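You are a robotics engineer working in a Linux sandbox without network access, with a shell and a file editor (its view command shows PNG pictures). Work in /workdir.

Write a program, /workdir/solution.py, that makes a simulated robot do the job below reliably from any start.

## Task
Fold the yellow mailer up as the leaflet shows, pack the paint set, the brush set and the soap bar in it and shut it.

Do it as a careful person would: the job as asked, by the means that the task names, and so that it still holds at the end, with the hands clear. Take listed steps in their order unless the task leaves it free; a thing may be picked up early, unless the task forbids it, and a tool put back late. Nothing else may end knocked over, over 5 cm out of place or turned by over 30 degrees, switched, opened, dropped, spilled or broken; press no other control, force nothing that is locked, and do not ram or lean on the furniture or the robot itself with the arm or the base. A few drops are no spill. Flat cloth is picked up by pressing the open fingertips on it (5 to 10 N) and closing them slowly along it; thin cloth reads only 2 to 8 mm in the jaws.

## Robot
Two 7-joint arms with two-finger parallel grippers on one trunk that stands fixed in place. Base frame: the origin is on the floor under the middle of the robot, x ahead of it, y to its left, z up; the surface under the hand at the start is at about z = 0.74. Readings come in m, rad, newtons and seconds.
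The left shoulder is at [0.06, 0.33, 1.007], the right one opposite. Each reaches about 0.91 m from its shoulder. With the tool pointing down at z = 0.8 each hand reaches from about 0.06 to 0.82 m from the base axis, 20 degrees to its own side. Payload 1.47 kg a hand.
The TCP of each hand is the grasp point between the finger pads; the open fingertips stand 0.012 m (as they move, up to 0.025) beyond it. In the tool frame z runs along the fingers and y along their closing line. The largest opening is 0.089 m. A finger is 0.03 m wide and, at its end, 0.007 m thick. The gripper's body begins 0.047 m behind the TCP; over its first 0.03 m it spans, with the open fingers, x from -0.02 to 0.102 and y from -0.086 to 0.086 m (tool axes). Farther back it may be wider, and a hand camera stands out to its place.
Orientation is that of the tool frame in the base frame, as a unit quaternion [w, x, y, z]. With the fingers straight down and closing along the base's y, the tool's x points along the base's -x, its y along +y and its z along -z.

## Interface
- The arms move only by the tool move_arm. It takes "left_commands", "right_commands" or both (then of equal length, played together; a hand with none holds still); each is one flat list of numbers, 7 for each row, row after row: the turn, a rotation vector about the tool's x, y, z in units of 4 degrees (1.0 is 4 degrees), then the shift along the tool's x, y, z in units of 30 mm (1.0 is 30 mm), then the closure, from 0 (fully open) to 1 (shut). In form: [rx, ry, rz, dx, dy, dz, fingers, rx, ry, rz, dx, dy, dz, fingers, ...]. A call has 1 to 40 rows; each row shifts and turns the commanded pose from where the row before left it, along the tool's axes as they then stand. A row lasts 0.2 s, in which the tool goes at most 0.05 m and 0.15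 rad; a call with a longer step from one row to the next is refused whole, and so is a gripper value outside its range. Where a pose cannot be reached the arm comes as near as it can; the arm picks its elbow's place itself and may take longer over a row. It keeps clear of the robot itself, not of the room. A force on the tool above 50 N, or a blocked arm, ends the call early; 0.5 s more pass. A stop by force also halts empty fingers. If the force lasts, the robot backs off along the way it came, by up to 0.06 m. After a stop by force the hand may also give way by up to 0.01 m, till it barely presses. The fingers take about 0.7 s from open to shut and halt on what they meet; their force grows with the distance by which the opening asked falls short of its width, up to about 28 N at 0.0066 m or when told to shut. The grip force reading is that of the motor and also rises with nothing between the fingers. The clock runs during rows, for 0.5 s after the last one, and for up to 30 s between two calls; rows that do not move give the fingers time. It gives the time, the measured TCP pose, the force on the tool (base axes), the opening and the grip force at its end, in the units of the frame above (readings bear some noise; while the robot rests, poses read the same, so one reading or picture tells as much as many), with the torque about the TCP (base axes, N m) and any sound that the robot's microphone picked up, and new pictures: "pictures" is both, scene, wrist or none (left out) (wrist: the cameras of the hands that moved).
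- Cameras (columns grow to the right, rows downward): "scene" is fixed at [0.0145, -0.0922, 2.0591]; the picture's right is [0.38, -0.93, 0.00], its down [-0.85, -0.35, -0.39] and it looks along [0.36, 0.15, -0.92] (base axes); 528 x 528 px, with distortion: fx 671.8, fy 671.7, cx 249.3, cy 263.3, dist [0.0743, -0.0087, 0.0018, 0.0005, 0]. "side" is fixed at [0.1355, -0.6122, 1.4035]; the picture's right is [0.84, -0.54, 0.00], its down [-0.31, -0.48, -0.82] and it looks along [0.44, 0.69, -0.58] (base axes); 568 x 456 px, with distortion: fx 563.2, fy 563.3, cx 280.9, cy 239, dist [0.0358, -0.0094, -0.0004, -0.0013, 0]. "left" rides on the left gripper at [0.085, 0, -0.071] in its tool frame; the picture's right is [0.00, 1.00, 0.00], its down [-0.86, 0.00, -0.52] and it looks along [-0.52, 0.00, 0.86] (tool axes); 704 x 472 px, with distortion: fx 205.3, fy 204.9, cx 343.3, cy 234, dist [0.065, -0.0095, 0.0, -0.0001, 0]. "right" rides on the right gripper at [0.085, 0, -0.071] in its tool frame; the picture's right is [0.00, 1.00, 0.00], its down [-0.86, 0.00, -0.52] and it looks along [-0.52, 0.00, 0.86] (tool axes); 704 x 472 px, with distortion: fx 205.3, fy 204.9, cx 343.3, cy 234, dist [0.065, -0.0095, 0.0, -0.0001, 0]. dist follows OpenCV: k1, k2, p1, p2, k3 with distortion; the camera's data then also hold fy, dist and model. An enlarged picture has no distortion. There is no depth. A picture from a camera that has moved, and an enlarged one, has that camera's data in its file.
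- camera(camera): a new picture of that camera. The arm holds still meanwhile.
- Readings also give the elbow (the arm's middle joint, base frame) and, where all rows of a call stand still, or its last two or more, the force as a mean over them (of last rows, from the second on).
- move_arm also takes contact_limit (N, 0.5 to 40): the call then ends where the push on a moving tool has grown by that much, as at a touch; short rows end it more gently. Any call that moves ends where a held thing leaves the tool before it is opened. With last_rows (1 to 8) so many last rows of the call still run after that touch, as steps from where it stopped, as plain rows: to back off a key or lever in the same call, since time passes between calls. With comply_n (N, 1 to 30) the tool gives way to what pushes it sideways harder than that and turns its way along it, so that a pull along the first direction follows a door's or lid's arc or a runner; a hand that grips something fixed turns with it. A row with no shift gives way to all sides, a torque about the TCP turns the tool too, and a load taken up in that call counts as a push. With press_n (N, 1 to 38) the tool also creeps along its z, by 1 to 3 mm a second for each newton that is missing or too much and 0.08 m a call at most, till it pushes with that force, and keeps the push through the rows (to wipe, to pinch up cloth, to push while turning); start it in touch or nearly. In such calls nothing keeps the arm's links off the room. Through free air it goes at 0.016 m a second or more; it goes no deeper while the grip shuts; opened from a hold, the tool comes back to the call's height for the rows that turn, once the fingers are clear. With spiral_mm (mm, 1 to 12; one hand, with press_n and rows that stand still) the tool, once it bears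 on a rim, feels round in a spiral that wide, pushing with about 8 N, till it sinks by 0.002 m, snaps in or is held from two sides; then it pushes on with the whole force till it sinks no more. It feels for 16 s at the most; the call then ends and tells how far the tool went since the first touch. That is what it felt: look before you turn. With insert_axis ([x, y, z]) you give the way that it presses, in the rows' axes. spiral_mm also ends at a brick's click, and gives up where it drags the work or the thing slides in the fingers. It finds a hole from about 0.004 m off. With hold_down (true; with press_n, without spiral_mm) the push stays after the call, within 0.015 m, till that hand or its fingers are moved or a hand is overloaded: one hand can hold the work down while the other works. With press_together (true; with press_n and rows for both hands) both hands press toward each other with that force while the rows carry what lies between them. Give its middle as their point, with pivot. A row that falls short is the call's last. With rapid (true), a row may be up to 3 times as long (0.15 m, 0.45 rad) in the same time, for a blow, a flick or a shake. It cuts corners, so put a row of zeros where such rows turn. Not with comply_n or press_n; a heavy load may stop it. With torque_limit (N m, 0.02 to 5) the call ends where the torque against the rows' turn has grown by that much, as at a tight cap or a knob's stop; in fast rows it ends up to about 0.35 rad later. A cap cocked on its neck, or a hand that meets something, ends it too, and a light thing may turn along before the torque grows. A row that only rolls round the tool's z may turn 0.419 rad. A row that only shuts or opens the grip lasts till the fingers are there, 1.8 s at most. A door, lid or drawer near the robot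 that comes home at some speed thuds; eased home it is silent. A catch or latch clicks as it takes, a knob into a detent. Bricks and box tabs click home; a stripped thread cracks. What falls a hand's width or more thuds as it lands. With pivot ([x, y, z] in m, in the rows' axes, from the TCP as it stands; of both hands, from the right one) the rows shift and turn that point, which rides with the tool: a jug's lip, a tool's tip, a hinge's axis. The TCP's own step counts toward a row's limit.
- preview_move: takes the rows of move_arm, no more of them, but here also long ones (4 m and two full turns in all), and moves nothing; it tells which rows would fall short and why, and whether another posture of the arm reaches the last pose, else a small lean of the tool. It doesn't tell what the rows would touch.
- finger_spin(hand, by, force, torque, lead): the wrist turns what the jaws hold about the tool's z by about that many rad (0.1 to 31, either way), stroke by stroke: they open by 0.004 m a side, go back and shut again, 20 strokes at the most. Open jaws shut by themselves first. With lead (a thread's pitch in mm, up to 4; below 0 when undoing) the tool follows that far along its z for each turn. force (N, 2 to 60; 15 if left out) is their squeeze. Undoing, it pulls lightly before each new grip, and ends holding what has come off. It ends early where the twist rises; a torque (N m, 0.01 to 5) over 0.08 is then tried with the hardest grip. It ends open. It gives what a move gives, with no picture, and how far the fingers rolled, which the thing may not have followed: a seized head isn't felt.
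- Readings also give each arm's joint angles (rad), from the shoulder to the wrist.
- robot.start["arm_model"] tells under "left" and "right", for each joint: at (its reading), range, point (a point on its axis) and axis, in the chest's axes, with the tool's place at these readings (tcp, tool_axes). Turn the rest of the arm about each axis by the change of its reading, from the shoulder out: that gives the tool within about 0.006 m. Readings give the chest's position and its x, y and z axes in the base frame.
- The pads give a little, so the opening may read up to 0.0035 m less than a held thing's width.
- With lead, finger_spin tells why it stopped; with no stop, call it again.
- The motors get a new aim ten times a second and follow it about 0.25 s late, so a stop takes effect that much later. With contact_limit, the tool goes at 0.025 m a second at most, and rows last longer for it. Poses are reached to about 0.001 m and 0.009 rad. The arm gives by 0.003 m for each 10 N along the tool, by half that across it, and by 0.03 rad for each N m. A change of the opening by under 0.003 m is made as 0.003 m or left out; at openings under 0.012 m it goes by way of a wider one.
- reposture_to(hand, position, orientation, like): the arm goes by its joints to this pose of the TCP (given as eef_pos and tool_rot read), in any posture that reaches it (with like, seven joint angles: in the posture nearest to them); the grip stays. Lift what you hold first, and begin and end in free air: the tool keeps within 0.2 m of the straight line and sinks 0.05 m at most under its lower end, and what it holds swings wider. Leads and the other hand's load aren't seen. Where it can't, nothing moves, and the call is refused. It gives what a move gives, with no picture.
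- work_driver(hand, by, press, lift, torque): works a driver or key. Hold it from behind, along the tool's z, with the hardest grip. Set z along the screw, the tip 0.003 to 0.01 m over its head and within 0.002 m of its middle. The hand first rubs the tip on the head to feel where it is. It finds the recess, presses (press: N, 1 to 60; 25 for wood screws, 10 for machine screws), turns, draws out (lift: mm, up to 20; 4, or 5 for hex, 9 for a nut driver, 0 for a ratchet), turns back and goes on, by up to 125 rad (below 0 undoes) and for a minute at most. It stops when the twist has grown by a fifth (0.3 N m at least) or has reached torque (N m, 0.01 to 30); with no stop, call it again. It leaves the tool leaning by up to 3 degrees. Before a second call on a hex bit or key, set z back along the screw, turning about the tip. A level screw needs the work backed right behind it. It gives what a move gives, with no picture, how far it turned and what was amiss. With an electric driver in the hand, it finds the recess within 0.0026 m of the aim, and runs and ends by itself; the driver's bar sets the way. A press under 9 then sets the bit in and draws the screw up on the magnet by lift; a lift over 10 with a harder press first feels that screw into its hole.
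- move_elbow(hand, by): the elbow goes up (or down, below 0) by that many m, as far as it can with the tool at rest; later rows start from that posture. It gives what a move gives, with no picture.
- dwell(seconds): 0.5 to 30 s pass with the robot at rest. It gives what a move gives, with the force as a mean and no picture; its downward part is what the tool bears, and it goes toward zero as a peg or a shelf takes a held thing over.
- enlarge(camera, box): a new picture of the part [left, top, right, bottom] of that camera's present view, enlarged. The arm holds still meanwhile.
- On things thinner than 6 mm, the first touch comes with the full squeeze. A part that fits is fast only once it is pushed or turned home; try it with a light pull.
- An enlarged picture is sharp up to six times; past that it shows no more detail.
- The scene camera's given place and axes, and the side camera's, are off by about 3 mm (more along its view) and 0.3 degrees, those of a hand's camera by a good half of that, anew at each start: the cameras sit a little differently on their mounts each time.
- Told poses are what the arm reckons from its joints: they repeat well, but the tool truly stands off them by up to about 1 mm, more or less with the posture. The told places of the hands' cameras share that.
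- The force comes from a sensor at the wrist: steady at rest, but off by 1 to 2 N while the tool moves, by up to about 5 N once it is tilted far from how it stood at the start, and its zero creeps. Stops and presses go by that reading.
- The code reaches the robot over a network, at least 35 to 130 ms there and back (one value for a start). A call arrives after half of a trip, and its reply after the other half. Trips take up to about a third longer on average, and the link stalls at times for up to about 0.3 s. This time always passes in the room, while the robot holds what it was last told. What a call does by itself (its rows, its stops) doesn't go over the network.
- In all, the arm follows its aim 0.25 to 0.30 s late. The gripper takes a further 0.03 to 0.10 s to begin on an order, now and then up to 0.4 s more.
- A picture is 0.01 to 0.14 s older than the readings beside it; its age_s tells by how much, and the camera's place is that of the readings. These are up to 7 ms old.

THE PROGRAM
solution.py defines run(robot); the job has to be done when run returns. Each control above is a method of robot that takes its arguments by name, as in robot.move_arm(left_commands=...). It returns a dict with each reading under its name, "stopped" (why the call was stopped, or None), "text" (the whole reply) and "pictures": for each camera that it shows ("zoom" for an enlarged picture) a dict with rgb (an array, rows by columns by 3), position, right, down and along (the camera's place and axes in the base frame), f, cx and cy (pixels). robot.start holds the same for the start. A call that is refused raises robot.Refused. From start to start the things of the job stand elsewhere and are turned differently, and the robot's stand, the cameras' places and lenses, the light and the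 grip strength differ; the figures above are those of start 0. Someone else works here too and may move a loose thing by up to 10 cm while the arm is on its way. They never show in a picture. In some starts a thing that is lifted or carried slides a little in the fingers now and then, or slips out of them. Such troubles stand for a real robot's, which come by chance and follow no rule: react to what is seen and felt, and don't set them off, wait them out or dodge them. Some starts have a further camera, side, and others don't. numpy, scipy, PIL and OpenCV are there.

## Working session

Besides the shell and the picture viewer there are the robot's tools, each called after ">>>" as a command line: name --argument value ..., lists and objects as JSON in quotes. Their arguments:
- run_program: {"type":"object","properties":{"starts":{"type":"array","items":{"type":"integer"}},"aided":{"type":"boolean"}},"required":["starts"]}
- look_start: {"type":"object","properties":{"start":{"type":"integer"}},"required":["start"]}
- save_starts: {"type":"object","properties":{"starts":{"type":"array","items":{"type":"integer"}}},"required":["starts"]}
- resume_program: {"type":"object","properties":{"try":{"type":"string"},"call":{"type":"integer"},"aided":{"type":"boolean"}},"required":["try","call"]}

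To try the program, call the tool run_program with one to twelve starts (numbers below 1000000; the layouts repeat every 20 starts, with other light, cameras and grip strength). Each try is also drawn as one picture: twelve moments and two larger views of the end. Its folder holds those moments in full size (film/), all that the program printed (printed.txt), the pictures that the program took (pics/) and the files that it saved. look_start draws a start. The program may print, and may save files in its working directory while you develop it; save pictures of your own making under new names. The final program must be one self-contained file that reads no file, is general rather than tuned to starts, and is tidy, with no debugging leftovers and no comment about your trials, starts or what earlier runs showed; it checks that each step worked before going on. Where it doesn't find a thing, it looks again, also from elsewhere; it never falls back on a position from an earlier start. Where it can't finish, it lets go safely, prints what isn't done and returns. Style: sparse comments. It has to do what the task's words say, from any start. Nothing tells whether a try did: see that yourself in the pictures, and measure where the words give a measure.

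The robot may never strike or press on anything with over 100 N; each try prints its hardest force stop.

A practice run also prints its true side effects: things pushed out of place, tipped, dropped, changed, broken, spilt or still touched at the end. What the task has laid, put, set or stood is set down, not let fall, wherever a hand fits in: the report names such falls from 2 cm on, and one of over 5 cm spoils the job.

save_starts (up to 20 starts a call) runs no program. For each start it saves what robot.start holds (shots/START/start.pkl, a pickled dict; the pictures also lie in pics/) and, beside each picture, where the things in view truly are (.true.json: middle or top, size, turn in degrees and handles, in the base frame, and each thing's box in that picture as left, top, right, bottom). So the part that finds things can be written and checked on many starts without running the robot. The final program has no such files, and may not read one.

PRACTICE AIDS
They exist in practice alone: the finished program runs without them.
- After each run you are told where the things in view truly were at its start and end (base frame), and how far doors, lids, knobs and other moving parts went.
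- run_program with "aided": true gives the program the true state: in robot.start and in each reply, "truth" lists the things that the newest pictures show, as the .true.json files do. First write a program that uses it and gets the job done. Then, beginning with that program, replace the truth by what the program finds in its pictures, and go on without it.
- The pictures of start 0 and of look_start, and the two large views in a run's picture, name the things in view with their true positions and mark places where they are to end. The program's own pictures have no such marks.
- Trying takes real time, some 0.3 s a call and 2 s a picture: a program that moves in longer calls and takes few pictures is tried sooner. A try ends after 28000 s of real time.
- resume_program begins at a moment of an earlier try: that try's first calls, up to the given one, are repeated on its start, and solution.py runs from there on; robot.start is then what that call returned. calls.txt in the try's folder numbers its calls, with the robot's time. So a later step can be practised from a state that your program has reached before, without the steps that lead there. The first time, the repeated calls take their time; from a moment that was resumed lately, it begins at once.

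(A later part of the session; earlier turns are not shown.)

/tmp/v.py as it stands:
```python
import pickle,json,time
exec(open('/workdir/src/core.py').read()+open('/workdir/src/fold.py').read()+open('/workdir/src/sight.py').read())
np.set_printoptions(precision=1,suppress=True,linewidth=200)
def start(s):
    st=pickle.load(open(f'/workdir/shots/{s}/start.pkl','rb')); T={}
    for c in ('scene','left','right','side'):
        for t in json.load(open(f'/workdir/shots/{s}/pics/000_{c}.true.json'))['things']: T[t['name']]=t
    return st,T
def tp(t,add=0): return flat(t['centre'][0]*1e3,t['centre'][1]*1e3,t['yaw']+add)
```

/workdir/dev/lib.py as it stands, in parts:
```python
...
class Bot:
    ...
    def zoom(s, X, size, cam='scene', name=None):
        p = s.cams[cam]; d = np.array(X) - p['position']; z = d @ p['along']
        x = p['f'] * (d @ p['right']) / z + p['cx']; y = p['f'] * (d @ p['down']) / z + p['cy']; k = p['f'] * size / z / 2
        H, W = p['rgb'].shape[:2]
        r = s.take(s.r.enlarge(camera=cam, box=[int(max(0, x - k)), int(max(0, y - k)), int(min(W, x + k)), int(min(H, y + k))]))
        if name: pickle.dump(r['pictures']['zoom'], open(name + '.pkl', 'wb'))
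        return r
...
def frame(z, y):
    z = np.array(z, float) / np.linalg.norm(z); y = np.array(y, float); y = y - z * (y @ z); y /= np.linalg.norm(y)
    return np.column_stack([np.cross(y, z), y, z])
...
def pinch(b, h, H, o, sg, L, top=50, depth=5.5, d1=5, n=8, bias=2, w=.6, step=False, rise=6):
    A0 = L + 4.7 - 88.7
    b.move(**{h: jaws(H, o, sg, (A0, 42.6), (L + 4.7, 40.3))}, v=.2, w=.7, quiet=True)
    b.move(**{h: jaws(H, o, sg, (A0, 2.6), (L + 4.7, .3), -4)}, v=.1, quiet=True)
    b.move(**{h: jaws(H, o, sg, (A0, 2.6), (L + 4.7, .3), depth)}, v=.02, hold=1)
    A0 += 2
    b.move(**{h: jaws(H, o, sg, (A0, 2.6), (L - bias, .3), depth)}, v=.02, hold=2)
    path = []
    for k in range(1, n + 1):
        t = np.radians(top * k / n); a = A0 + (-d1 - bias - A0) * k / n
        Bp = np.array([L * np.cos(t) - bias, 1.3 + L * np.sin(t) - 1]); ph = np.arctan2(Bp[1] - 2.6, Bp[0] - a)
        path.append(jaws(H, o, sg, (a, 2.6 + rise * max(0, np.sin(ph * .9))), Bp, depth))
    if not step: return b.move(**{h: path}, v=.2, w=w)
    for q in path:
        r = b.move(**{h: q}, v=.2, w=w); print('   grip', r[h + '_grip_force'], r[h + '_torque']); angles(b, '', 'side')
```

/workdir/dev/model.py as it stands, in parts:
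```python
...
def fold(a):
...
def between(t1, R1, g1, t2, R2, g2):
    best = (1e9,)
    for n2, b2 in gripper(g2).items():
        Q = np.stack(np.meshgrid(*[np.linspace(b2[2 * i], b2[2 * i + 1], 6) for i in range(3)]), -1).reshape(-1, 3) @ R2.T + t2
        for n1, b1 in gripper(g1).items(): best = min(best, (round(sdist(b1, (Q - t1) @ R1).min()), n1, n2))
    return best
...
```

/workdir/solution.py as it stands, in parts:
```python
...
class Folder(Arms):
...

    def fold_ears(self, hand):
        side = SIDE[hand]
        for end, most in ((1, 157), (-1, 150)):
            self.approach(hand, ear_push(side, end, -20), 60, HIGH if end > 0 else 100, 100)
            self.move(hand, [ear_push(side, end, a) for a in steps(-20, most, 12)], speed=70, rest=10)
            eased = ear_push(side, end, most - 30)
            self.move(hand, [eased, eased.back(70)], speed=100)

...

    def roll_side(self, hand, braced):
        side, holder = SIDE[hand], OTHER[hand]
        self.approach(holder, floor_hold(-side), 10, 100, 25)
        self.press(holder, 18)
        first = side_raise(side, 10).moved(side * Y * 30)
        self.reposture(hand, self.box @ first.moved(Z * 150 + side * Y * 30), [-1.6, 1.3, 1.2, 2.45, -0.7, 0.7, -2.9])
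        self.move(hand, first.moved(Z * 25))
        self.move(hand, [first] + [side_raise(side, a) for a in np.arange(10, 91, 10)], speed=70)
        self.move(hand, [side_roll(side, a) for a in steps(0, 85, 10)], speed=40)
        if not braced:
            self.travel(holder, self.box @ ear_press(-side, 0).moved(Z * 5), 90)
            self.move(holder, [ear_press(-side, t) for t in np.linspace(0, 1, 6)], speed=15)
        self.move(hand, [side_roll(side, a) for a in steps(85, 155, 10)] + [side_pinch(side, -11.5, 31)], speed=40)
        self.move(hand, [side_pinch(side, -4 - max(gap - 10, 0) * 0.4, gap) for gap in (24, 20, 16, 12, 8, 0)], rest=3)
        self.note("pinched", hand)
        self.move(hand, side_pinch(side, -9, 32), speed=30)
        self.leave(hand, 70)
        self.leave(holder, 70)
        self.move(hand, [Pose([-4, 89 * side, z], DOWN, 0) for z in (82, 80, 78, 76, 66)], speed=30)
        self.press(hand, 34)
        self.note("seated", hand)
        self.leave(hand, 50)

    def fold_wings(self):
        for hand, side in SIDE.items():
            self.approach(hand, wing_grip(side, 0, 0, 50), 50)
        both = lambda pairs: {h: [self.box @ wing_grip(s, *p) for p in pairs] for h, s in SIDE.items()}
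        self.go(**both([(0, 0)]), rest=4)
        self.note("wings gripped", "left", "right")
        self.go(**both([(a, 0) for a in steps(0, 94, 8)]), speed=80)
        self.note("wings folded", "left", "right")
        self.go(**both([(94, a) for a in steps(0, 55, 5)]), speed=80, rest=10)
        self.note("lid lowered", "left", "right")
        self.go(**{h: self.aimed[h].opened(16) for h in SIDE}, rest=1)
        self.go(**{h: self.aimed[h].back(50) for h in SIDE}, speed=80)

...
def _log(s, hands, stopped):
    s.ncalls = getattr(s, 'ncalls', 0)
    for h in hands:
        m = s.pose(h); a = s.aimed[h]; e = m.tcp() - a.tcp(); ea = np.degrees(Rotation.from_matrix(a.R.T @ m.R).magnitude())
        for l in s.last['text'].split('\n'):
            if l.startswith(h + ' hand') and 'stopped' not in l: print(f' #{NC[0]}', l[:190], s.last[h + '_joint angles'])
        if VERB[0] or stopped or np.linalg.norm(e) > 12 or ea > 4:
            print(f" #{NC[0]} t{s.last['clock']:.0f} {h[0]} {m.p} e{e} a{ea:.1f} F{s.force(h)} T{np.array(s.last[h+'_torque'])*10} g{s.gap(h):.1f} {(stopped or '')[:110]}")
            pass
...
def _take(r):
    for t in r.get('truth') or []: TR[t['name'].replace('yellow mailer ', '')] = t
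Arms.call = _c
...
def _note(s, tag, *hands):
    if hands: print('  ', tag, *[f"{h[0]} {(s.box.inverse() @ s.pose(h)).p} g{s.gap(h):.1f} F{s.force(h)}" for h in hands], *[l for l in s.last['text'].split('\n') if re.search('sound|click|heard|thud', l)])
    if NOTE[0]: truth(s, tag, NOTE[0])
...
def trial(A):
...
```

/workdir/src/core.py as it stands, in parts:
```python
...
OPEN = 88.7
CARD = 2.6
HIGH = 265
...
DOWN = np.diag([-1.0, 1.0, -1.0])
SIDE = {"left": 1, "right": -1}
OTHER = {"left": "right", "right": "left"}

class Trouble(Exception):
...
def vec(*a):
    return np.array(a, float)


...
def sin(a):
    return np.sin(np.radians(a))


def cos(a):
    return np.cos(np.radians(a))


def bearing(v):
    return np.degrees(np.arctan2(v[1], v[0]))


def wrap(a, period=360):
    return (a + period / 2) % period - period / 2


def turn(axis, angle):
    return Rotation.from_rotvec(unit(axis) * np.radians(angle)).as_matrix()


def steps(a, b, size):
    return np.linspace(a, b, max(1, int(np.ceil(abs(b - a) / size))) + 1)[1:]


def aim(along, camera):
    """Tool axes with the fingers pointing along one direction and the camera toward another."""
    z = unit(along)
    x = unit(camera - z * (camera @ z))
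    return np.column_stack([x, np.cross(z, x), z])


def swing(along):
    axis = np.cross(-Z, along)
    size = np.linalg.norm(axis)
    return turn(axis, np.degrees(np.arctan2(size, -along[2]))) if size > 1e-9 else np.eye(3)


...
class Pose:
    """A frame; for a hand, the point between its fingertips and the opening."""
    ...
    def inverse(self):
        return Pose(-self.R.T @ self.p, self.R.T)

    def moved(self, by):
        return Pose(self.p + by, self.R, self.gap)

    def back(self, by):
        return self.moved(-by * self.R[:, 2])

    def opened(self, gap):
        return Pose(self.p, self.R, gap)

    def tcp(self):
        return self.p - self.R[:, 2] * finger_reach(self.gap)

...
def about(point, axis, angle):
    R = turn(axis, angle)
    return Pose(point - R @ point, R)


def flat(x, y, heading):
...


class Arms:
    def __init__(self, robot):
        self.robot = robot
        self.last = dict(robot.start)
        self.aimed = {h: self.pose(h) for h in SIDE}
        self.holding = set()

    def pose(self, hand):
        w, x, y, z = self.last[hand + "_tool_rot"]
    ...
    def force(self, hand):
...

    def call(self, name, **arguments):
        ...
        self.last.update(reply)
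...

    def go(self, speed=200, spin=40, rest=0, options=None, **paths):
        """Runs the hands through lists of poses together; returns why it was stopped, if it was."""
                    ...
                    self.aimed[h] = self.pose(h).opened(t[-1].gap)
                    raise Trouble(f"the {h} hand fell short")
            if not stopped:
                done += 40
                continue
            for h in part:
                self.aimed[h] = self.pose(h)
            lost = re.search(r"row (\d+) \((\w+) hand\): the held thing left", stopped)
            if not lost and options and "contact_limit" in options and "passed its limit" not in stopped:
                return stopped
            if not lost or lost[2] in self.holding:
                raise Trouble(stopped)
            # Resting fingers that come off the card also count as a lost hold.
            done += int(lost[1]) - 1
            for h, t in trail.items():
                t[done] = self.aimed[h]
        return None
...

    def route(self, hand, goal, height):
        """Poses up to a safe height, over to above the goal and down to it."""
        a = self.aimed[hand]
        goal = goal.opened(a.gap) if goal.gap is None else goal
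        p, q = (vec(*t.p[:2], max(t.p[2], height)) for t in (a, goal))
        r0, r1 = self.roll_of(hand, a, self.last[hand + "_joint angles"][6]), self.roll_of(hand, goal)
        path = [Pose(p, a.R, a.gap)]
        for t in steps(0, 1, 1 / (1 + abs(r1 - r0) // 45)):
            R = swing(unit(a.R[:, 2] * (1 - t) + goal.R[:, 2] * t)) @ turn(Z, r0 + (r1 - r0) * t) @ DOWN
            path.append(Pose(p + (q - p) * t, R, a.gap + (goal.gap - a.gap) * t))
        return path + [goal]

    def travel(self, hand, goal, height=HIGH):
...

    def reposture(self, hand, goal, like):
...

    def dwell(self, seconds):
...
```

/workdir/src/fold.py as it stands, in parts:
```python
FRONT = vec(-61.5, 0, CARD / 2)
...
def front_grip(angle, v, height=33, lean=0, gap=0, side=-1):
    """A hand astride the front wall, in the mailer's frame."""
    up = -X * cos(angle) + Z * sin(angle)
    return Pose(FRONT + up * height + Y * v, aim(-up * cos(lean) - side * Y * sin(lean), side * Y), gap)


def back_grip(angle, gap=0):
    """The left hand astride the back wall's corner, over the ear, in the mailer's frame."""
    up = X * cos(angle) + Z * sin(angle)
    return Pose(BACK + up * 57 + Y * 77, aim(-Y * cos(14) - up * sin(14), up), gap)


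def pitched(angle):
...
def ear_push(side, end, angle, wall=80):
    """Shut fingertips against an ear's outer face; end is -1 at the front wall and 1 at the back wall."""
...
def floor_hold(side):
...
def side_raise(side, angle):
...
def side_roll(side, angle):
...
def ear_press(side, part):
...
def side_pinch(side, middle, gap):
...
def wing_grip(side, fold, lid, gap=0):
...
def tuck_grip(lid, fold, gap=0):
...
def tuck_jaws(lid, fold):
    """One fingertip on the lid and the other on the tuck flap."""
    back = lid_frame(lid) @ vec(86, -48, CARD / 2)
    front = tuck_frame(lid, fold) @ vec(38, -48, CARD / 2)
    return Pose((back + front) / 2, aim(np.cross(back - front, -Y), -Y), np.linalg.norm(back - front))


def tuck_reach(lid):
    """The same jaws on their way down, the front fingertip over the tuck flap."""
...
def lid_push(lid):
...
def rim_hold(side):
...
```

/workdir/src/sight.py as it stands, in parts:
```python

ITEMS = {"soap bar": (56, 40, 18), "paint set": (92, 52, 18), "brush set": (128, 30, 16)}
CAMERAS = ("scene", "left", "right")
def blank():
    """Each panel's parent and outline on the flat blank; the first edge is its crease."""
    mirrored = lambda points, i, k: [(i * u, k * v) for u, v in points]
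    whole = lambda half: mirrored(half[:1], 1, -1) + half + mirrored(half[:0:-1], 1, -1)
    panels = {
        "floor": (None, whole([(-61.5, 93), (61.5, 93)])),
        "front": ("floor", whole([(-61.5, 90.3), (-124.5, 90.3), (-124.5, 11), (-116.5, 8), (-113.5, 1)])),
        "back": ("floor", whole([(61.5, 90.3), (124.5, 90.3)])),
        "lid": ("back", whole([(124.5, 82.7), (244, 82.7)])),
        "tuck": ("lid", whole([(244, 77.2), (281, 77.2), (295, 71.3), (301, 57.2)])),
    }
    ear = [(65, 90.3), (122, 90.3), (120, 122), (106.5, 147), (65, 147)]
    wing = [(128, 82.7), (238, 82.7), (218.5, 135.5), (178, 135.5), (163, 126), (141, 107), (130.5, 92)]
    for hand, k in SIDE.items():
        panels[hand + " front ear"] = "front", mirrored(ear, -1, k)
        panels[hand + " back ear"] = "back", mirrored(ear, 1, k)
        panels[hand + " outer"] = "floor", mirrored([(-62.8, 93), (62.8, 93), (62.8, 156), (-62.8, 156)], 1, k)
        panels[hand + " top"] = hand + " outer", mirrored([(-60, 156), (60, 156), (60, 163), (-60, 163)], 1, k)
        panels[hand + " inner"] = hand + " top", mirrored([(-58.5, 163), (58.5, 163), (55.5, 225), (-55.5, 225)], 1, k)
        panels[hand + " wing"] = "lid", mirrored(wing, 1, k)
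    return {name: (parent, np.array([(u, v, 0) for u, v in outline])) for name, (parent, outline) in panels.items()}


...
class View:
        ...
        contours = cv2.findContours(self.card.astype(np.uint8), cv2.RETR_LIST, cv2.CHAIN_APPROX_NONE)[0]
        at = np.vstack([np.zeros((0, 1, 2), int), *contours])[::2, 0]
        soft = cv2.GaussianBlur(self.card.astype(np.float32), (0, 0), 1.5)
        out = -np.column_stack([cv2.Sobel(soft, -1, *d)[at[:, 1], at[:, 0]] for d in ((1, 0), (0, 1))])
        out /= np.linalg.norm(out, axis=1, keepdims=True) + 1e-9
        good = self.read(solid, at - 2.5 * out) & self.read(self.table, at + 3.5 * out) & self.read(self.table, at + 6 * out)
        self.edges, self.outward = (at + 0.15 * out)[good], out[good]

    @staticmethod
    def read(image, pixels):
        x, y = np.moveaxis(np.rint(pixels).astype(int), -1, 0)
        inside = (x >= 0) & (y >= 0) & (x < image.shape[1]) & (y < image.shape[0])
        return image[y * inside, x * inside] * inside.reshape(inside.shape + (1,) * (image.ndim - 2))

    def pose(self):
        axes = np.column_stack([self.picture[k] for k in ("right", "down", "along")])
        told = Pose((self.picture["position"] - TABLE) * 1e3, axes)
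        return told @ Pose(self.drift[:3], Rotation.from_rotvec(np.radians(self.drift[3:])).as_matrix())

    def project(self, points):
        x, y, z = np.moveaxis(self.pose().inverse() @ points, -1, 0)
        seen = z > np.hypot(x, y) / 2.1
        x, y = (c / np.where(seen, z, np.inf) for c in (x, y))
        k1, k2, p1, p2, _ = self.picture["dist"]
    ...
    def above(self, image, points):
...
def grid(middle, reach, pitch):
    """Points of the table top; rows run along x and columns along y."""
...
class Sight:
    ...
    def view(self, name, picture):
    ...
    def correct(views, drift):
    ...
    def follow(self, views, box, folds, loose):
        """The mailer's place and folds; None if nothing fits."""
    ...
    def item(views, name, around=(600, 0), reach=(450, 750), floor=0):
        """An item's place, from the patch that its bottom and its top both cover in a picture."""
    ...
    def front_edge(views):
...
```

```bash
cd /workdir && python3 - <<'E'
s=open('src/fold.py').read()
s=s.replace('''def back_grip(''','''def drag_hold(twist):
    return Pose([25, 40, CARD], turn(Z, twist) @ aim(-Z - X * 0.2, X), 70)


def scoop(angle, push):
    """The right hand's lower finger under the rim of the front wall, which overhangs the table."""
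    R, gap = front_grip(65, 0).R, 80 - angle * 0.8
    rim = FRONT + 63 * (Z * sin(angle) - X * cos(angle)) - Y * 45
    return Pose(rim + R[:, 2] * 24 + (X * sin(65) + Z * cos(65)) * (gap / 2 + push), R, gap)


def hung(angle):
    """The front crease is lifted and the tuck flap stays on the table."""
    return about(FRONT, Y, angle).moved(Z * 362.5 * sin(angle))


def back_grip(''')
open('src/fold.py','w').write(s)
s=open('src/core.py').read()
a=s.index('    @staticmethod\n    def roll_of'); b=s.index('    def route')
s=s[:a]+'''    @staticmethod
    def roll_of(hand, pose, wrist=0.0):
        """The roll about the fingers, counted so that the last joint is near the given angle."""
        roll = bearing(-(swing(pose.R[:, 2]).T @ pose.R)[:, 0])
        middle = bearing(pose.back(270).p - SHOULDER[hand]) + (178 + np.degrees(wrist)) * SIDE[hand]
        return middle + wrap(roll - middle)

'''+s[b:]
s=s.replace('''OTHER = {''','''SHOULDER = {hand: np.array([60.0, 330 * k, 267]) for hand, k in SIDE.items()}
OTHER = {''')
s=s.replace('''class Arms:''','''def between(a, b, part):
    return flat(*(a.p + (b.p - a.p) * part)[:2], a.heading + wrap(b.heading - a.heading) * part)


def apart(a, b):
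    """How far two places differ, a degree counting as 2 mm."""
    return np.linalg.norm((a.p - b.p)[:2]) + 2 * abs(wrap(a.heading - b.heading))


def need(condition, otherwise):
    if not condition:
        raise Trouble(otherwise)


class Arms:''')
open('src/core.py','w').write(s)
E
cat > src/job.py <<'E'


class Worker(Arms):
    """Moves and looks, with poses given in the mailer's frame."""

    def __init__(self, robot):
        super().__init__(robot)
        self.sight = Sight()
        self.box, self.folds, self.loose, self.views = None, {}, {}, []

    def shoot(self, names=CAMERAS):
        return [self.sight.view(name, self.call("camera", camera=name)["pictures"][name]) for name in names]

    def expect(self, folds, spread=12):
        self.folds.update(folds)
        self.loose.update(dict.fromkeys(folds, spread))

    def look(self):
        self.views = self.shoot()
        found = self.sight.follow(self.views, self.box, self.folds, self.loose)
        need(found, "the mailer isn't seen as it should be")
        (self.box, self.folds), self.loose = found, {}

    def move(self, hand, path, **how):
        path = path if isinstance(path, list) else [path]
        return self.go(**{hand: [self.box @ p for p in path]}, **how)

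    def approach(self, hand, pose, by=25, height=HIGH, speed=60):
        self.travel(hand, (self.box @ pose).back(by), height)
        self.move(hand, pose, speed=speed)

    def hover(self, hand, pose, height=HIGH):
        """Goes to a pose near the loose mailer and makes sure that it still stands there."""
        for _ in range(4):
            before = self.box
            self.travel(hand, before @ pose, height)
            self.look()
            if apart(before, self.box) < 15:
                return self.move(hand, pose)
        raise Trouble("the mailer keeps moving")

    def pinch(self, hand, pose, what):
        self.move(hand, pose.opened(0), rest=4)
        need(1.5 < self.gap(hand) < 5, f"the {what} isn't in the {hand} hand")
        self.holding.add(hand)

    def leave(self, hand, by=60, gap=None):
        self.holding.discard(hand)
        if gap is not None:
            self.go(**{hand: self.aimed[hand].opened(gap)}, rest=1)
        self.go(**{hand: self.aimed[hand].back(by)}, speed=120)

    def park(self, hand):
        out = SIDE[hand] * Y
        spot = Pose(vec(400, 0, HIGH) + out * 370, aim(-Z - out * 0.7, out), OPEN)
        self.travel(hand, spot)
        if abs(self.last[hand + "_joint angles"][2]) > 0.9:
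            self.reposture(hand, spot, [-0.6, -0.3, 0, 2.0, -0.5, 1.7, 0.9])

    def press(self, hand, force):
        for _ in range(4):
            missing = force - self.force(hand)[2]
            if missing > 3:
                self.go(**{hand: self.aimed[hand].moved(-Z * missing / 2.8)}, speed=20, rest=1)


class Packer(Worker):
    """Finds the table and the things to pack, and carries them."""

    def survey(self):
        first = [self.sight.view(name, self.robot.start["pictures"][name]) for name in CAMERAS]
        found = self.sight.follow(first, None, {}, {})
        self.box = found[0] if found else None
        for hand in SIDE:
            self.park(hand)
        self.look()
        self.sight.correct(first, self.sight.drift)
        views = self.views + first
        self.edge = self.sight.front_edge(views)
        need(self.edge, "the table's edge isn't seen")
        self.ground = grid((550, 0), (450, 750), 5)
        bare = np.any([view.above(view.table, self.ground) for view in views], 0) & (self.ground[..., 0] > self.edge)
        self.bare = cv2.medianBlur(bare.astype(np.uint8), 5)
        self.brink = flat(self.edge + 82, 0, 0)
        self.bench = flat(max(self.edge + 95, 470), 0, 0)
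        self.midway = flat(min(self.bench.p[0], self.edge + 135), 0, 0)
        self.items = {name: self.sight.item(views, name) for name in ITEMS}
        for name in ITEMS:
            self.items[name] = self.items[name] or self.seek(name)

    def seek(self, name):
        spot = self.sight.item(self.shoot(), name)
        for x, y in ((420, 400), (420, -400), (600, 300), (600, -300)):
            if spot is None:
                hand = "left" if y > 0 else "right"
                self.travel(hand, Pose([x, y, HIGH], aim(-Z, X), OPEN))
                spot = self.sight.item(self.shoot(["scene", hand]), name)
                self.park(hand)
        need(spot, f"the {name} isn't seen")
        return spot

    def patch(self, *shapes):
        """The cells of the table's map that lie within the hulls of some sets of points."""
        cells = np.zeros_like(self.bare)
        for points in shapes:
            corners = np.rint((points - self.ground[0, 0])[:, 1::-1] / 5).astype(np.int32)
            cv2.fillConvexPoly(cells, cv2.convexHull(corners), 1)
        return cells > 0

    def footprint(self, name, margin):
        half = vec(*ITEMS[name][:2], 0) / 2 + margin
        return self.patch(self.items[name] @ (half * [(1, 1, 0), (1, -1, 0), (-1, -1, 0), (-1, 1, 0)]))

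    def work_area(self, dragging):
        shapes = [[(place.p[0] + u, v, 0) for place in (self.midway, self.bench) for u in (-130, 190) for v in (-335, 335)]]
        if dragging:
            places = [between(self.box, self.brink, t) for t in np.linspace(0, 1, 8)] + [self.midway]
            shapes += [place @ (self.sight.mailer.points * 1.05) for place in places]
        return self.patch(*map(np.array, shapes))

    def item_grip(self, name):
        """The hand for an item, the item's frame with x toward the camera, the grip in it and a sideways lean."""
        spot, (_, width, height) = self.items[name], ITEMS[name]
        hand = "left" if spot.p[1] > 0 else "right"
        choices = []
        for place in (spot, spot @ flat(0, 0, 180)):
            twist = abs(wrap(place.heading - bearing(spot.p - SHOULDER[hand])))
            crowded = (place.p + place.R[:, 0] * 110)[0] > self.edge + 470 and abs(spot.p[1]) < 400
            for pitch in range(-30, 31, 5):
                for roll in range(-8, 9, 4):
                    tip = max(height - 9, 3 + 16 * sin(abs(pitch)) + 45 * sin(abs(roll)))
                    grip, lean = Pose(Z * tip, turn(Y, pitch) @ aim(-Z, X), width + 24), about(Z * tip, X, roll)
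                    if np.linalg.norm((place @ lean @ grip).back(271).p - SHOULDER[hand]) < 700:
                        cost = abs(pitch) + 3 * abs(roll) + twist / 100 + 500 * (twist > 160) + 100 * crowded
                        choices.append((cost, len(choices), place, grip, lean))
        need(choices, f"the {name} is out of reach")
        return hand, *min(choices)[2:]

    def take(self, name):
        """Lifts an item a little; returns the hand and its grip in the item's frame."""
        width = ITEMS[name][1]
        for _ in range(5):
            hand, place, grip, lean = self.item_grip(name)
            self.travel(hand, (place @ lean @ grip).back(70))
            seen = self.sight.item(self.shoot([hand]), name, place.p[:2], (200, 200))
            if seen is None:
                self.park(hand)
                self.items[name] = self.seek(name)
                continue
            self.items[name] = seen
            if np.linalg.norm(seen.p - place.p) > 25 or abs(wrap(seen.heading - place.heading, 180)) > 15:
                continue
            pose = flat(*seen.p[:2], place.heading + wrap(seen.heading - place.heading, 180)) @ lean @ grip
            self.go(**{hand: [pose.back(30), pose]}, speed=70)
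            self.go(**{hand: pose.opened(width - 3)}, rest=4)
            self.go(**{hand: self.aimed[hand].moved(Z * 30)}, speed=80, rest=1)
            if self.carries(hand, name):
                self.holding.add(hand)
                return hand, grip.opened(width - 3)
            self.leave(hand, 60, grip.gap)
        raise Trouble(f"the {name} couldn't be picked up")

    def carries(self, hand, name):
        return abs(self.gap(hand) - ITEMS[name][1]) < 2 and self.last[hand + "_grip_force"] > 4

    def set_down(self, hand, name, pose):
        self.go(**{hand: pose.moved(Z * 10)}, speed=80)
        self.go(**{hand: pose.moved(-Z * 3)}, speed=25, options={"contact_limit": 4})
        need(self.carries(hand, name), f"the {name} has left the hand")
        need(self.pose(hand).p[2] < pose.p[2] + 5, f"the {name} doesn't go all the way down")
        self.leave(hand, 80, ITEMS[name][1] + 5)

    def stow(self, name, area):
        """Sets an item down beside the area where the mailer is folded."""
        length, width, _ = ITEMS[name]
        hand, grip = self.take(name)
        taken = np.any([area] + [self.footprint(other, 25) for other in ITEMS if other != name], 0)
        free = (self.bare | self.footprint(name, 15)) & ~taken
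        room = cv2.erode(free.astype(np.uint8), np.ones((length // 5 + 8, width // 5 + 8)), borderValue=0) > 0
        room &= np.abs(np.linalg.norm((self.ground - SHOULDER[hand])[..., :2], axis=2) - 440) < 160
        room &= self.ground[..., 1] * SIDE[hand] > 0
        need(room.any(), f"there is no room for the {name}")
        spots = self.ground[room]
        spot = flat(*spots[np.linalg.norm(spots - self.bench.p - SIDE[hand] * Y * 410, axis=1).argmin(), :2], 0)
        self.travel(hand, (spot @ grip).moved(Z * 30), 42)
        self.set_down(hand, name, spot @ grip)
        self.items[name] = spot
        self.park(hand)

    def clear(self, dragging):
        area = self.work_area(dragging)
        for name in ITEMS:
            if (area & self.footprint(name, 5)).any() or self.item_grip(name)[2].R[2, 2] > -0.999:
                self.stow(name, area)

    def pack(self, name):
        hand, grip = self.take(name)
        side = SIDE[hand]
        u, v, z, heading = {"soap bar": (-8, -32, 0, 180), "paint set": (2, 25, 0, 180), "brush set": (-14, 0, 18, 90 * side)}[name]
        goal = flat(u, v, heading).moved(Z * (CARD + z)) @ grip
        start = self.box.inverse() @ self.aimed[hand]
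        self.move(hand, Pose([start.p[0], side * max(start.p[1] * side, 290), 42], start.R))
        self.travel(hand, self.box @ Pose([-20, 280 * side, 45], aim(-Z, side * Y)), 45)
        self.hover(hand, Pose([-20, 210 * side, 90], goal.R), 90)
        self.move(hand, [Pose([-20, v, 90], goal.R), Pose([u, v, 80], goal.R)], speed=120)
        self.set_down(hand, name, self.box @ goal)
        self.move(hand, Pose([-30, v, 150], goal.R))
        self.park(hand)


class Folder(Packer):
    def bring_to_edge(self):
        """Drags the blank till its front wall overhangs; the left hand ends up holding it down."""
        for _ in range(6):
            self.clear(True)
            twist = np.clip(wrap(self.box.heading), -90, 95)
            hold = drag_hold(twist - self.box.heading)
            self.hover("left", hold.moved(Z * 40))
            if any((self.work_area(True) & self.footprint(name, 0)).any() for name in ITEMS):
                continue
            self.move("left", hold.moved(Z * 6), speed=80)
            self.move("left", hold.moved(-Z * 3.5), speed=25, rest=1)
            for _ in range(3):
                off = self.box.p - self.brink.p
                if abs(off[0]) < 12 and abs(off[1]) < 20 and abs(self.box.heading) < 4:
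                    if np.linalg.norm((self.box.inverse() @ self.aimed["left"]).p - hold.p) < 22:
                        return
                    break
                goal = flat(*self.brink.p[:2], self.box.heading - twist)
                grip = self.box.inverse() @ self.aimed["left"]
                self.go(left=[between(self.box, goal, t) @ grip for t in steps(0, 1, 0.2)], speed=60, spin=15, rest=1)
                self.box = goal
                self.look()
                twist = np.clip(self.box.heading, -15, 15)
            self.leave("left", 40)
        raise Trouble("the mailer can't be brought to the table's edge")

    def raise_front(self):
        self.approach("right", scoop(0, -14), 40, 200, 80)
        self.move("right", scoop(0, 2), speed=25)
        self.move("right", [scoop(a, 2 if a <= 30 else 1) for a in steps(0, 65, 5)], speed=40)
        self.move("right", front_grip(65, -45, gap=8), speed=30)
        self.pinch("right", front_grip(65, -45), "front wall")
        self.leave("left", 40)
        self.park("left")
        self.box = self.midway.moved(Z * 1.5) if self.midway.p[0] < 450 else self.brink.moved(Z * 1.5)
        self.move("right", front_grip(65, -45), speed=80)
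        self.move("right", [front_grip(a, -45) for a in steps(65, 136, 7)], speed=80)
        self.dwell(25)
        self.move("right", [front_grip(a, -45) for a in steps(136, 80, 7)], speed=80)
        self.expect({"front": 80}, 3)
        self.look()

    def raise_back(self):
        grip = self.box.inverse() @ self.aimed["right"]
        carry = lambda a: self.box @ hung(a) @ about(FRONT, Y, -0.3 * a) @ grip
        self.go(right=[carry(a) for a in steps(0, 28, 4)], speed=120)
        self.approach("left", hung(28) @ back_grip(0, 50), 100, speed=80)
        self.pinch("left", hung(28) @ back_grip(0), "back wall")
        down = steps(28, 0, 3)
        self.go(right=[carry(a) for a in down], left=[self.box @ hung(a) @ back_grip((28 - a) * 2.8) for a in down], speed=100)
        self.leave("right", 60, 30)
        self.travel("right", self.box @ Pose([-60, -300, 200], aim(-Z, -Y)), 200)
        self.park("right")
        self.move("left", [pitched((a - 78) * 0.15) @ back_grip(a) for a in steps(78, 136, 6)], speed=100)
        self.dwell(25)
        self.move("left", [pitched(max(0, a - 90) * 0.18) @ back_grip(a) for a in steps(136, 88, 6)], speed=100)
        self.leave("left", 100, 40)
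        self.park("left")
        self.expect({"front": 80, "back": 78})
        self.look()

    def take_front(self, hand, angle=84):
        """Takes the mailer by its front wall and slides it to its place."""
        side = SIDE[hand]
        grip = front_grip(angle, 42 * side, lean=12, gap=40, side=side)
        self.hover(hand, grip.back(60))
        self.move(hand, grip, speed=120)
        self.pinch(hand, grip, "front wall")
        self.box = self.bench
        self.move(hand, grip.opened(0), speed=80)

    def fold_ears(self, hand):
        side, holder = SIDE[hand], OTHER[hand]
        self.take_front(holder)
        for end, most in ((1, 157), (-1, 150)):
            self.approach(hand, ear_push(side, end, -20), 60, HIGH if end > 0 else 100, 100)
            self.move(hand, [ear_push(side, end, a) for a in steps(-20, most, 12)], speed=70, rest=10)
            eased = ear_push(side, end, most - 30)
            self.move(hand, [eased, eased.back(70)], speed=100)
        self.park(hand)
        self.leave(holder, 60, 30)
        self.park(holder)
        self.expect({hand + " front ear": 83, hand + " back ear": 83, "front": 80, "back": 73}, 10)
        self.look()

    def crease_side(self, far):
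        """Rolls the mailer onto a side flap, so that the flap stays off the table afterwards."""
        hand, side = OTHER[far], SIDE[far]
        self.take_front(hand, np.clip(self.folds["front"], 84, 88))
        grip = self.box.inverse() @ self.aimed[hand]
        rolls = [about(vec(0, 93 * side, 0), -side * X, a).moved(-side * Y * a * 1.7) @ grip for a in np.linspace(0, 60, 9)]
        self.move(hand, rolls[1:], speed=120, rest=5)
        self.move(hand, rolls[-2::-1], speed=120)
        self.leave(hand, 60, 30)
        self.expect({far + " outer": 27})

    def roll_side(self, hand):
        side, holder = SIDE[hand], OTHER[hand]
        self.crease_side(hand)
        self.hover(holder, floor_hold(-side).back(80), 100)
        self.move(holder, floor_hold(-side).back(10), speed=80)
        self.move(holder, floor_hold(-side), speed=25)
        self.press(holder, 18)
        first = side_raise(side, 10).moved(side * Y * 30)
        self.go(**{hand: self.aimed[hand].opened(0)})
        self.reposture(hand, self.box @ first.moved(Z * 150 + side * Y * 30), [-1.6, 1.3, 1.2, 2.45, -0.7, 0.7, -2.9])
        self.move(hand, first.moved(Z * 25))
        self.move(hand, [first] + [side_raise(side, a) for a in np.arange(10, 91, 10)], speed=70)
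        self.move(hand, [side_roll(side, a) for a in steps(0, 85, 10)], speed=40)
        if self.folds.get(holder + " inner", 0) < 45:
            self.travel(holder, self.box @ ear_press(-side, 0).moved(Z * 5), 90)
            self.move(holder, [ear_press(-side, t) for t in np.linspace(0, 1, 6)], speed=15)
        self.move(hand, [side_roll(side, a) for a in steps(85, 155, 10)] + [side_pinch(side, -11.5, 31)], speed=40)
        self.move(hand, [side_pinch(side, -4 - max(gap - 10, 0) * 0.4, gap) for gap in (24, 20, 16, 12, 8, 0)], rest=3)
        self.note("pinched", hand, holder)
        need(8 < self.gap(hand) < 14, f"the {hand} side wall isn't doubled over")
        self.move(hand, side_pinch(side, -9, 32), speed=30)
        self.leave(hand, 70)
        self.leave(holder, 70)
        self.move(hand, [Pose([-4, 89 * side, z], DOWN, 0) for z in (82, 80, 78, 76, 66)], speed=30)
        self.press(hand, 32)
        self.note("seated", hand)
        self.leave(hand, 50)
        self.park(holder)
        self.park(hand)
        self.expect({f"{hand} {part}": 90 for part in ("outer", "top", "inner", "front ear", "back ear")}, 3)
        self.expect({"front": 89, "back": 89, holder + " front ear": self.folds[holder + " front ear"]}, 5)
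        self.look()

    def fold_wings(self):
        self.hover("left", wing_grip(1, 0, 0, 50).back(70))
        self.travel("right", self.box @ wing_grip(-1, 0, 0, 50).back(70))
        both = lambda states: {hand: [self.box @ wing_grip(side, *s) for s in states] for hand, side in SIDE.items()}
        self.go(**both([(0, 0, 50)]), speed=70)
        self.go(**both([(0, 0)]), rest=4)
        need(all(1.5 < self.gap(hand) < 5 for hand in SIDE), "the lid's wings aren't in the hands")
        self.go(**both([(a, 0) for a in steps(0, 94, 8)] + [(94, a) for a in steps(0, 57, 5)]), speed=80)
        self.dwell(20)
        self.go(**{hand: self.aimed[hand].opened(16) for hand in SIDE}, rest=1)
        self.go(**{hand: self.aimed[hand].back(50) for hand in SIDE}, speed=80)
        for hand in SIDE:
            self.park(hand)
        self.expect({"lid": 32, "left wing": 86, "right wing": 86})
        self.look()

    def shut_lid(self):
        self.hover("right", rim_hold(-1).back(30))
        self.move("right", rim_hold(-1), speed=25)
        self.press("right", 16)
        lid = self.folds["lid"]
        self.approach("left", tuck_grip(lid, 0, 70), 70, speed=100)
        self.pinch("left", tuck_grip(lid, 0), "tuck flap")
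        self.move("left", [tuck_grip(lid + (45 - lid) * a / 87, a) for a in steps(0, 87, 8)], speed=80)
        self.dwell(12)
        self.move("left", [tuck_grip(lid + (45 - lid) * (a - 52) / 35, a) for a in steps(87, 52, 8)], speed=80)
        self.leave("left", 60, 30)
        self.travel("left", self.box @ tuck_reach(15))
        self.move("left", [tuck_reach(a) for a in steps(15, 55, 8)], speed=60)
        self.move("left", [tuck_jaws(55, a) for a in steps(55, 113, 8)], speed=40)
        self.note("tuck", "left")
        self.move("left", [tuck_jaws(a, 113) for a in steps(55, 68, 3)], speed=30)
        self.move("left", [lid_push(a) for a in np.linspace(68, 93, 6)], speed=30, rest=1)
        self.note("shut", "left")
        self.dwell(20)
        for hand in SIDE:
            self.leave(hand, 40)
            self.park(hand)
        self.expect({"lid": 90, "tuck": 89, "left wing": 89, "right wing": 89}, 8)
        self.look()
E
cat > src/dev.py <<'E'


import pickle, time
np.set_printoptions(precision=1, suppress=True, linewidth=200)
VERB = [False]; NC = [0]; TR = {}; NOW = {}; BASE = [0]
def _log(s, hands, stopped):
    for h in hands:
        m = s.pose(h); a = s.aimed[h]; e = m.tcp() - a.tcp(); ea = np.degrees(Rotation.from_matrix(a.R.T @ m.R).magnitude())
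        for l in s.last['text'].split('\n'):
            if l.startswith(h + ' hand') and 'stopped' not in l: print(f' #{NC[0]}', l[:190], np.array(s.last[h + '_joint angles']))
        if VERB[0] or stopped and 'as much as' not in stopped or np.linalg.norm(e) > 12 and s.force(h)[2] < 25 or ea > 4:
            print(f" #{NC[0]} t{s.last['clock']:.0f} {h[0]} {m.p} e{e} a{ea:.1f} F{s.force(h)} g{s.gap(h):.1f} {(stopped or '')[:110]}")
Arms.log = _log
_call = Arms.call
def _c(s, name, **kw):
    r = _call(s, name, **kw); NC[0] += 1; _take(r); return r
def _take(r):
    for t in r.get('truth') or []:
        n = t['name'].replace('yellow mailer ', ''); TR[n] = t
        if 'now' in t: NOW[n] = t['now']
Arms.call = _c
def _name(n): return n.replace(' wall', '').replace('lid wing', 'wing').replace(' flap', '')
def _sh(n): return ''.join(w[0] for w in n.split()) if ' ' in n else n
def _truth():
    if 'yellow mailer' not in TR: return None
    m = TR['yellow mailer']; return flat(m['centre'][0] * 1e3, m['centre'][1] * 1e3, m['yaw'] + 90)
def _angles(folds=None):
    return ' '.join(f"{_sh(_name(n))}:{a:.0f}" + (f"/{folds.get(_name(n), 0):.0f}" if folds and abs(folds.get(_name(n), 0) - a) > 3 else '') for n, a in sorted(NOW.items()) if (abs(a) > 2 and abs(a - 90) > 2.5) or folds and abs(folds.get(_name(n), 0) - a) > 3)
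_look = Worker.look
def _l(s, *a, **k):
    NOW.clear(); TR.pop('yellow mailer', None); before = (s.box, dict(s.folds), dict(s.loose), s.sight.drift.copy(), s.sight.trust.copy())
    try: return _look(s, *a, **k)
    finally:
        t = _truth(); b = s.box or flat(0, 0, 0)
        pickle.dump(dict(pictures={v.name: v.picture for v in s.views}, box=before[0] and (before[0].p, before[0].heading), folds=before[1], loose=before[2], drift=before[3], trust=before[4], cloth=s.sight.cloth,
                         truth=t and (t.p, t.heading), now={_name(n): a for n, a in NOW.items()}), open(f'look_{NC[0]:03d}.pkl', 'wb'))
        print(f'  look #{NC[0]} {s.sight.share:.2f} {vec(*b.p[:2], b.heading)}', *([] if t is None else ['err', vec(*(b.p - t.p)[:2], wrap(b.heading - t.heading)), 'tilt %d' % TR['yellow mailer']['tilt'] if TR['yellow mailer']['tilt'] else '', _angles(s.folds)]))
Worker.look = _l
def _note(s, tag, *hands):
    print('  ', tag, f'#{NC[0]}', *[f"{h[0]} {(s.box.inverse() @ s.pose(h)).p} g{s.gap(h):.1f} F{s.force(h)}" for h in hands])
Arms.note = _note
def _pack(v):
    if isinstance(v, Pose): return ('Pose', v.p, v.R, v.gap)
    return {k: _pack(x) for k, x in v.items()} if isinstance(v, dict) else v
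def _unpack(v):
    if isinstance(v, tuple) and len(v) == 4 and isinstance(v[0], str): return Pose(*v[1:])
    return {k: _unpack(x) for k, x in v.items()} if isinstance(v, dict) else v
def keep(A):
    d = {k: _pack(v) for k, v in vars(A).items() if k not in ('robot', 'last', 'sight', 'views')}
    pickle.dump((d, A.sight.drift, A.sight.trust, A.sight.cloth), open(f'state_{NC[0]:03d}.pkl', 'wb'))
def restore(A, run, call):
    import glob
    d, A.sight.drift, A.sight.trust, A.sight.cloth = pickle.load(open(glob.glob(f'/workdir/runs/{run}*/state_{call:03d}.pkl')[0], 'rb'))
    vars(A).update({k: _unpack(v) for k, v in d.items()}); NC[0] = call
STEPS = ['survey', 'bring_to_edge', 'raise_front', 'raise_back', ('fold_ears', 'left'), ('fold_ears', 'right'), ('roll_side', 'right'), ('roll_side', 'left'),
         ('pack', 'soap bar'), ('pack', 'paint set'), ('pack', 'brush set'), 'fold_wings', 'shut_lid']
def stages(A, first=0, last=99):
    for i, s in list(enumerate(STEPS))[first:last + 1]:
        s = (s,) if isinstance(s, str) else s
        keep(A); print(f'== {i} {s} #{NC[0]} t{A.last["clock"]:.0f}', time.strftime('%M:%S'))
        getattr(A, s[0])(*s[1:])
    keep(A); print('== done', NC[0])
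def run(robot):
    A = Folder(robot)
    try: trial(A)
    except (Trouble, robot.Refused) as e:
        print('TROUBLE', f'#{NC[0]}', e, *[np.array(A.last[h + '_joint angles']) for h in SIDE]); NOW.clear(); A.shoot(); print(_angles())
E
cat > mk <<'E'
#!/bin/bash
cd /workdir; cat src/core.py src/fold.py src/sight.py src/job.py src/dev.py - > solution.py; python3 -m py_compile solution.py
E
echo "def trial(A): stages(A)" | ./mk
```

```text
(no output)
```

>>> run_program --starts '[0]' --aided true

```text
start 0: the program ran to its end; ended at 393 s after 185 calls; force stops 0; side effects: none; picture: runs/036_start0/film.png
truly, at the start (base frame, m): yellow mailer middle [0.45, 0.025, 0.741], turned -92.0 degrees; paint set middle [0.398, 0.343, 0.749], turned -175.0 degrees; yellow mailer inside top [0.454, 0.025, 0.743], turned -92.0 degrees; brush set middle [0.649, -0.24, 0.748], turned -14.0 degrees; soap bar middle [0.6, 0.2, 0.749], turned 167.0 degrees; yellow mailer left wall top middle [0.454, 0.185, 0.741], turned to 0.0 degrees (shut 90.0, open 0.0); yellow mailer left inner wall middle [0.455, 0.219, 0.741], turned to 0.0 degrees (shut 90.0, open 0.0); yellow mailer left outer wall middle [0.453, 0.15, 0.741], turned to 0.0 degrees (shut 90.0, open 0.0); yellow mailer left front ear middle [0.361, 0.145, 0.741], turned to -0.0 degrees (shut 90.0, open 0.0); yellow mailer right front ear middle [0.354, -0.09, 0.741], turned to -0.0 degrees (shut 90.0, open 0.0); yellow mailer right outer wall middle [0.446, -0.1, 0.741], turned to 0.0 degrees (shut 90.0, open 0.0); yellow mailer right wall top middle [0.445, -0.135, 0.741], turned to 0.0 degrees (shut 90.0, open 0.0); yellow mailer right inner wall middle [0.444, -0.169, 0.741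], turned to 0.0 degrees (shut 90.0, open 0.0); yellow mailer left back ear middle [0.545, 0.14, 0.741], turned to 0.0 degrees (shut 90.0, open 0.0); yellow mailer front wall middle [0.357, 0.028, 0.741], turned to 0.0 degrees (shut 90.0, open 0.0); yellow mailer right back ear middle [0.538, -0.095, 0.741], turned to 0.0 degrees (shut 90.0, open 0.0)
truly, at the end (base frame, m): yellow mailer middle [0.489, -0.144, 0.741], turned -100.0 degrees; paint set middle [0.354, 0.41, 0.749], turned 180.0 degrees; yellow mailer inside top [0.492, -0.144, 0.743], turned -100.0 degrees; brush set middle [0.471, -0.41, 0.748], turned -180.0 degrees; soap bar middle [0.471, 0.45, 0.749], turned -180.0 degrees; yellow mailer right inner wall middle [0.47, -0.25, 0.808], turned to 69.9 degrees (shut 90.0, open 0.0); yellow mailer right wall top middle [0.465, -0.277, 0.792], turned to 36.9 degrees (shut 90.0, open 0.0); yellow mailer right lid wing middle [0.568, -0.265, 0.86], turned to 0.3 degrees (shut 90.0, open 0.0); yellow mailer right front ear middle [0.432, -0.229, 0.776], turned to 82.6 degrees (shut 90.0, open 0.0); yellow mailer right outer wall middle [0.468, -0.256, 0.765], turned to 48.2 degrees (shut 90.0, open 0.0); yellow mailer right back ear middle [0.516, -0.243, 0.779], turned to 83.5 degrees (shut 90.0, open 0.0); yellow mailer tuck flap middle [0.612, -0.166, 0.942], turned to 0.0 degrees (shut 90.0, open 0.0); yellow mailer lid middle [0.586, -0.161, 0.859], turned to 0.2 degrees (shut 90.0, open 0.0); yellow mailer front wall middle [0.422, -0.132, 0.772], turned to 79.3 degrees (shut 90.0, open 0.0); yellow mailer back wall middle [0.559, -0.156, 0.772], turned to 72.2 degrees (shut 90.0, open 0.0); yellow mailer left lid wing middle [0.605, -0.057, 0.86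], turned to 0.2 degrees (shut 90.0, open 0.0)
truly, parts that move: yellow mailer left wall top turns from 90 (shut) to 0 (open) degrees: 0 at the start, 0 to 0.1 on the way, 0.1 at the end; yellow mailer left inner wall turns from 90 (shut) to 0 (open) degrees: 0 at the start, 0 to 0 on the way, -0 at the end; yellow mailer left outer wall turns from 90 (shut) to 0 (open) degrees: 0 at the start, 0 to 11.4 on the way, 0.7 at the end; yellow mailer left front ear turns from 90 (shut) to 0 (open) degrees: -0 at the start, -0.1 to 149.7 on the way, 75.3 at the end; yellow mailer right front ear turns from 90 (shut) to 0 (open) degrees: -0 at the start, -0.2 to 150.1 on the way, 82.6 at the end; yellow mailer right outer wall turns from 90 (shut) to 0 (open) degrees: 0 at the start, 0 to 93.1 on the way, 48.2 at the end; yellow mailer right wall top turns from 90 (shut) to 0 (open) degrees: 0 at the start, 0 to 71.8 on the way, 36.9 at the end; yellow mailer right inner wall turns from 90 (shut) to 0 (open) degrees: 0 at the start, 0 to 118.6 on the way, 69.9 at the end
== 0 ('survey',) #0 t0 08:21
  look #5 0.96 [448.2  25.1  -1.7] err [-1.8  0.1  0.3]  
== 1 ('bring_to_edge',) #5 t17 08:36
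  look #43 0.91 [448.8  25.7  -1.7] err [-1.2  0.7  0.3]  
 #47 t102 l [449.3  56.7   5.9] e[67.9 16.6  7. ] a1.6 F[-0.2  0.3  0.4] g69.4 stopped in row 5 (left hand): the held thing left the tool; the commanded pose is now the measured one
  look #51 0.96 [371.3   1.7   3.2] err [-0.7 -0.3  0.2]  
  look #55 0.98 [358.4  -0.1   2.1] err [-0.6  0.9  0.1]  
== 2 ('raise_front',) #55 t107 10:01
 #62 t121 l [375.1  37.3  37.2] e[-0.6  0.1 -1. ] a0.2 F[-0.2  0.   0.1] g69.4 stopped in row 2 (left hand): the held thing left the tool; the commanded pose is now the measured one
  look #71 0.97 [410.3  -2.7   0.5] err [-0.7  0.3  0.5] tilt 1 front:78
== 3 ('raise_back',) #71 t158 11:35
  look #90 0.97 [410.   -3.    0.4] err [-0.   0.   0.4]  
== 4 ('fold_ears', 'left') #90 t228 14:06
  look #94 0.88 [409.9  -3.4   0.3] err [-0.1 -0.4  0.3]  back:78 front:79
  look #113 0.95 [469.9  -0.6   0.1] err [-0.1  0.4  0.1]  lfe:82
== 5 ('fold_ears', 'right') #113 t270 15:26
  look #117 0.90 [469.8  -0.2   0.1] err [-0.2  0.8  0.1]  back:72 front:79 lbe:83/87 lfe:82
  look #136 0.97 [470.1   0.3   0.1] err [-0.9  0.3  0.1]  lfe:82 rbe:84 rfe:83
== 6 ('roll_side', 'right') #136 t310 16:43
  look #140 0.91 [470.1   0.5   0.1] err [-0.9  0.5  0.1]  back:72 front:80 lbe:83/87 lfe:82 rbe:84 rfe:83
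  look #152 0.92 [470.    0.1  -0.3] err [-0.   1.1 -0.3]  back:71 front:80/83 lbe:83/87 lfe:82 rbe:83 rfe:82
   pinched #166 r [ -5.9 -88.6  10.3] g9.2 F[ 0.   0.  -0.2] l [ 1.4 94.7 54.3] g26.5 F[-0.2  0.   3.6]
   seated #174 r [ -4.4 -86.2  47.3] g9.2 F[-7.9 -4.9 28.9]
  look #182 0.10 [470.    0.1  -0.3] err [-19.  144.1   9.7]  back:72/89 front:79/89 rbe:84/90 rfe:83/90 ri:70/90 ro:48/90 rt:37/90
TROUBLE #182 the mailer isn't seen as it should be [-0.  -0.3 -0.4  2.2  0.4  1.5  1. ] [ 0.1 -0.3 -0.5  2.3  0.4  1.4  1.1]
back:72 front:79 rbe:84 rfe:83 ri:70 ro:48 rt:37
```

```bash
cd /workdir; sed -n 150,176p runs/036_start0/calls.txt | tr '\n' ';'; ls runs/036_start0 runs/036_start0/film
```

```text
150 330.3 s camera;151 330.4 s camera;152 330.5 s camera;153 331.7 s move_arm;154 333.3 s move_arm;155 334.3 s move_arm;156 335.5 s move_arm;157 336.5 s move_arm;158 337.9 s move_arm;159 342.7 s reposture_to;160 344.1 s move_arm;161 349.1 s move_arm;162 352.8 s move_arm;163 354.4 s move_arm;164 356.6 s move_arm;165 359.0 s move_arm;166 361.9 s move_arm;167 363.2 s move_arm;168 364.4 s move_arm;169 365.6 s move_arm;170 367.4 s move_arm;171 368.8 s move_arm;172 370.2 s move_arm;173 371.4 s move_arm;174 372.6 s move_arm;175 373.9 s move_arm;176 376.8 s move_arm;runs/036_start0:
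calls.txt
film
film.png
look_005.pkl
look_043.pkl
look_051.pkl
look_055.pkl
look_071.pkl
look_090.pkl
look_094.pkl
look_113.pkl
look_117.pkl
look_136.pkl
look_140.pkl
look_152.pkl
look_182.pkl
pics
printed.txt
solution.py
state_000.pkl
state_005.pkl
state_055.pkl
state_071.pkl
state_090.pkl
state_113.pkl
state_136.pkl

runs/036_start0/film:
00_0s.png
01_25s.png
02_48s.png
03_83s.png
04_102s.png
05_120s.png
06_168s.png
07_224s.png
08_265s.png
09_310s.png
10_369s.png
11_393s.png
```

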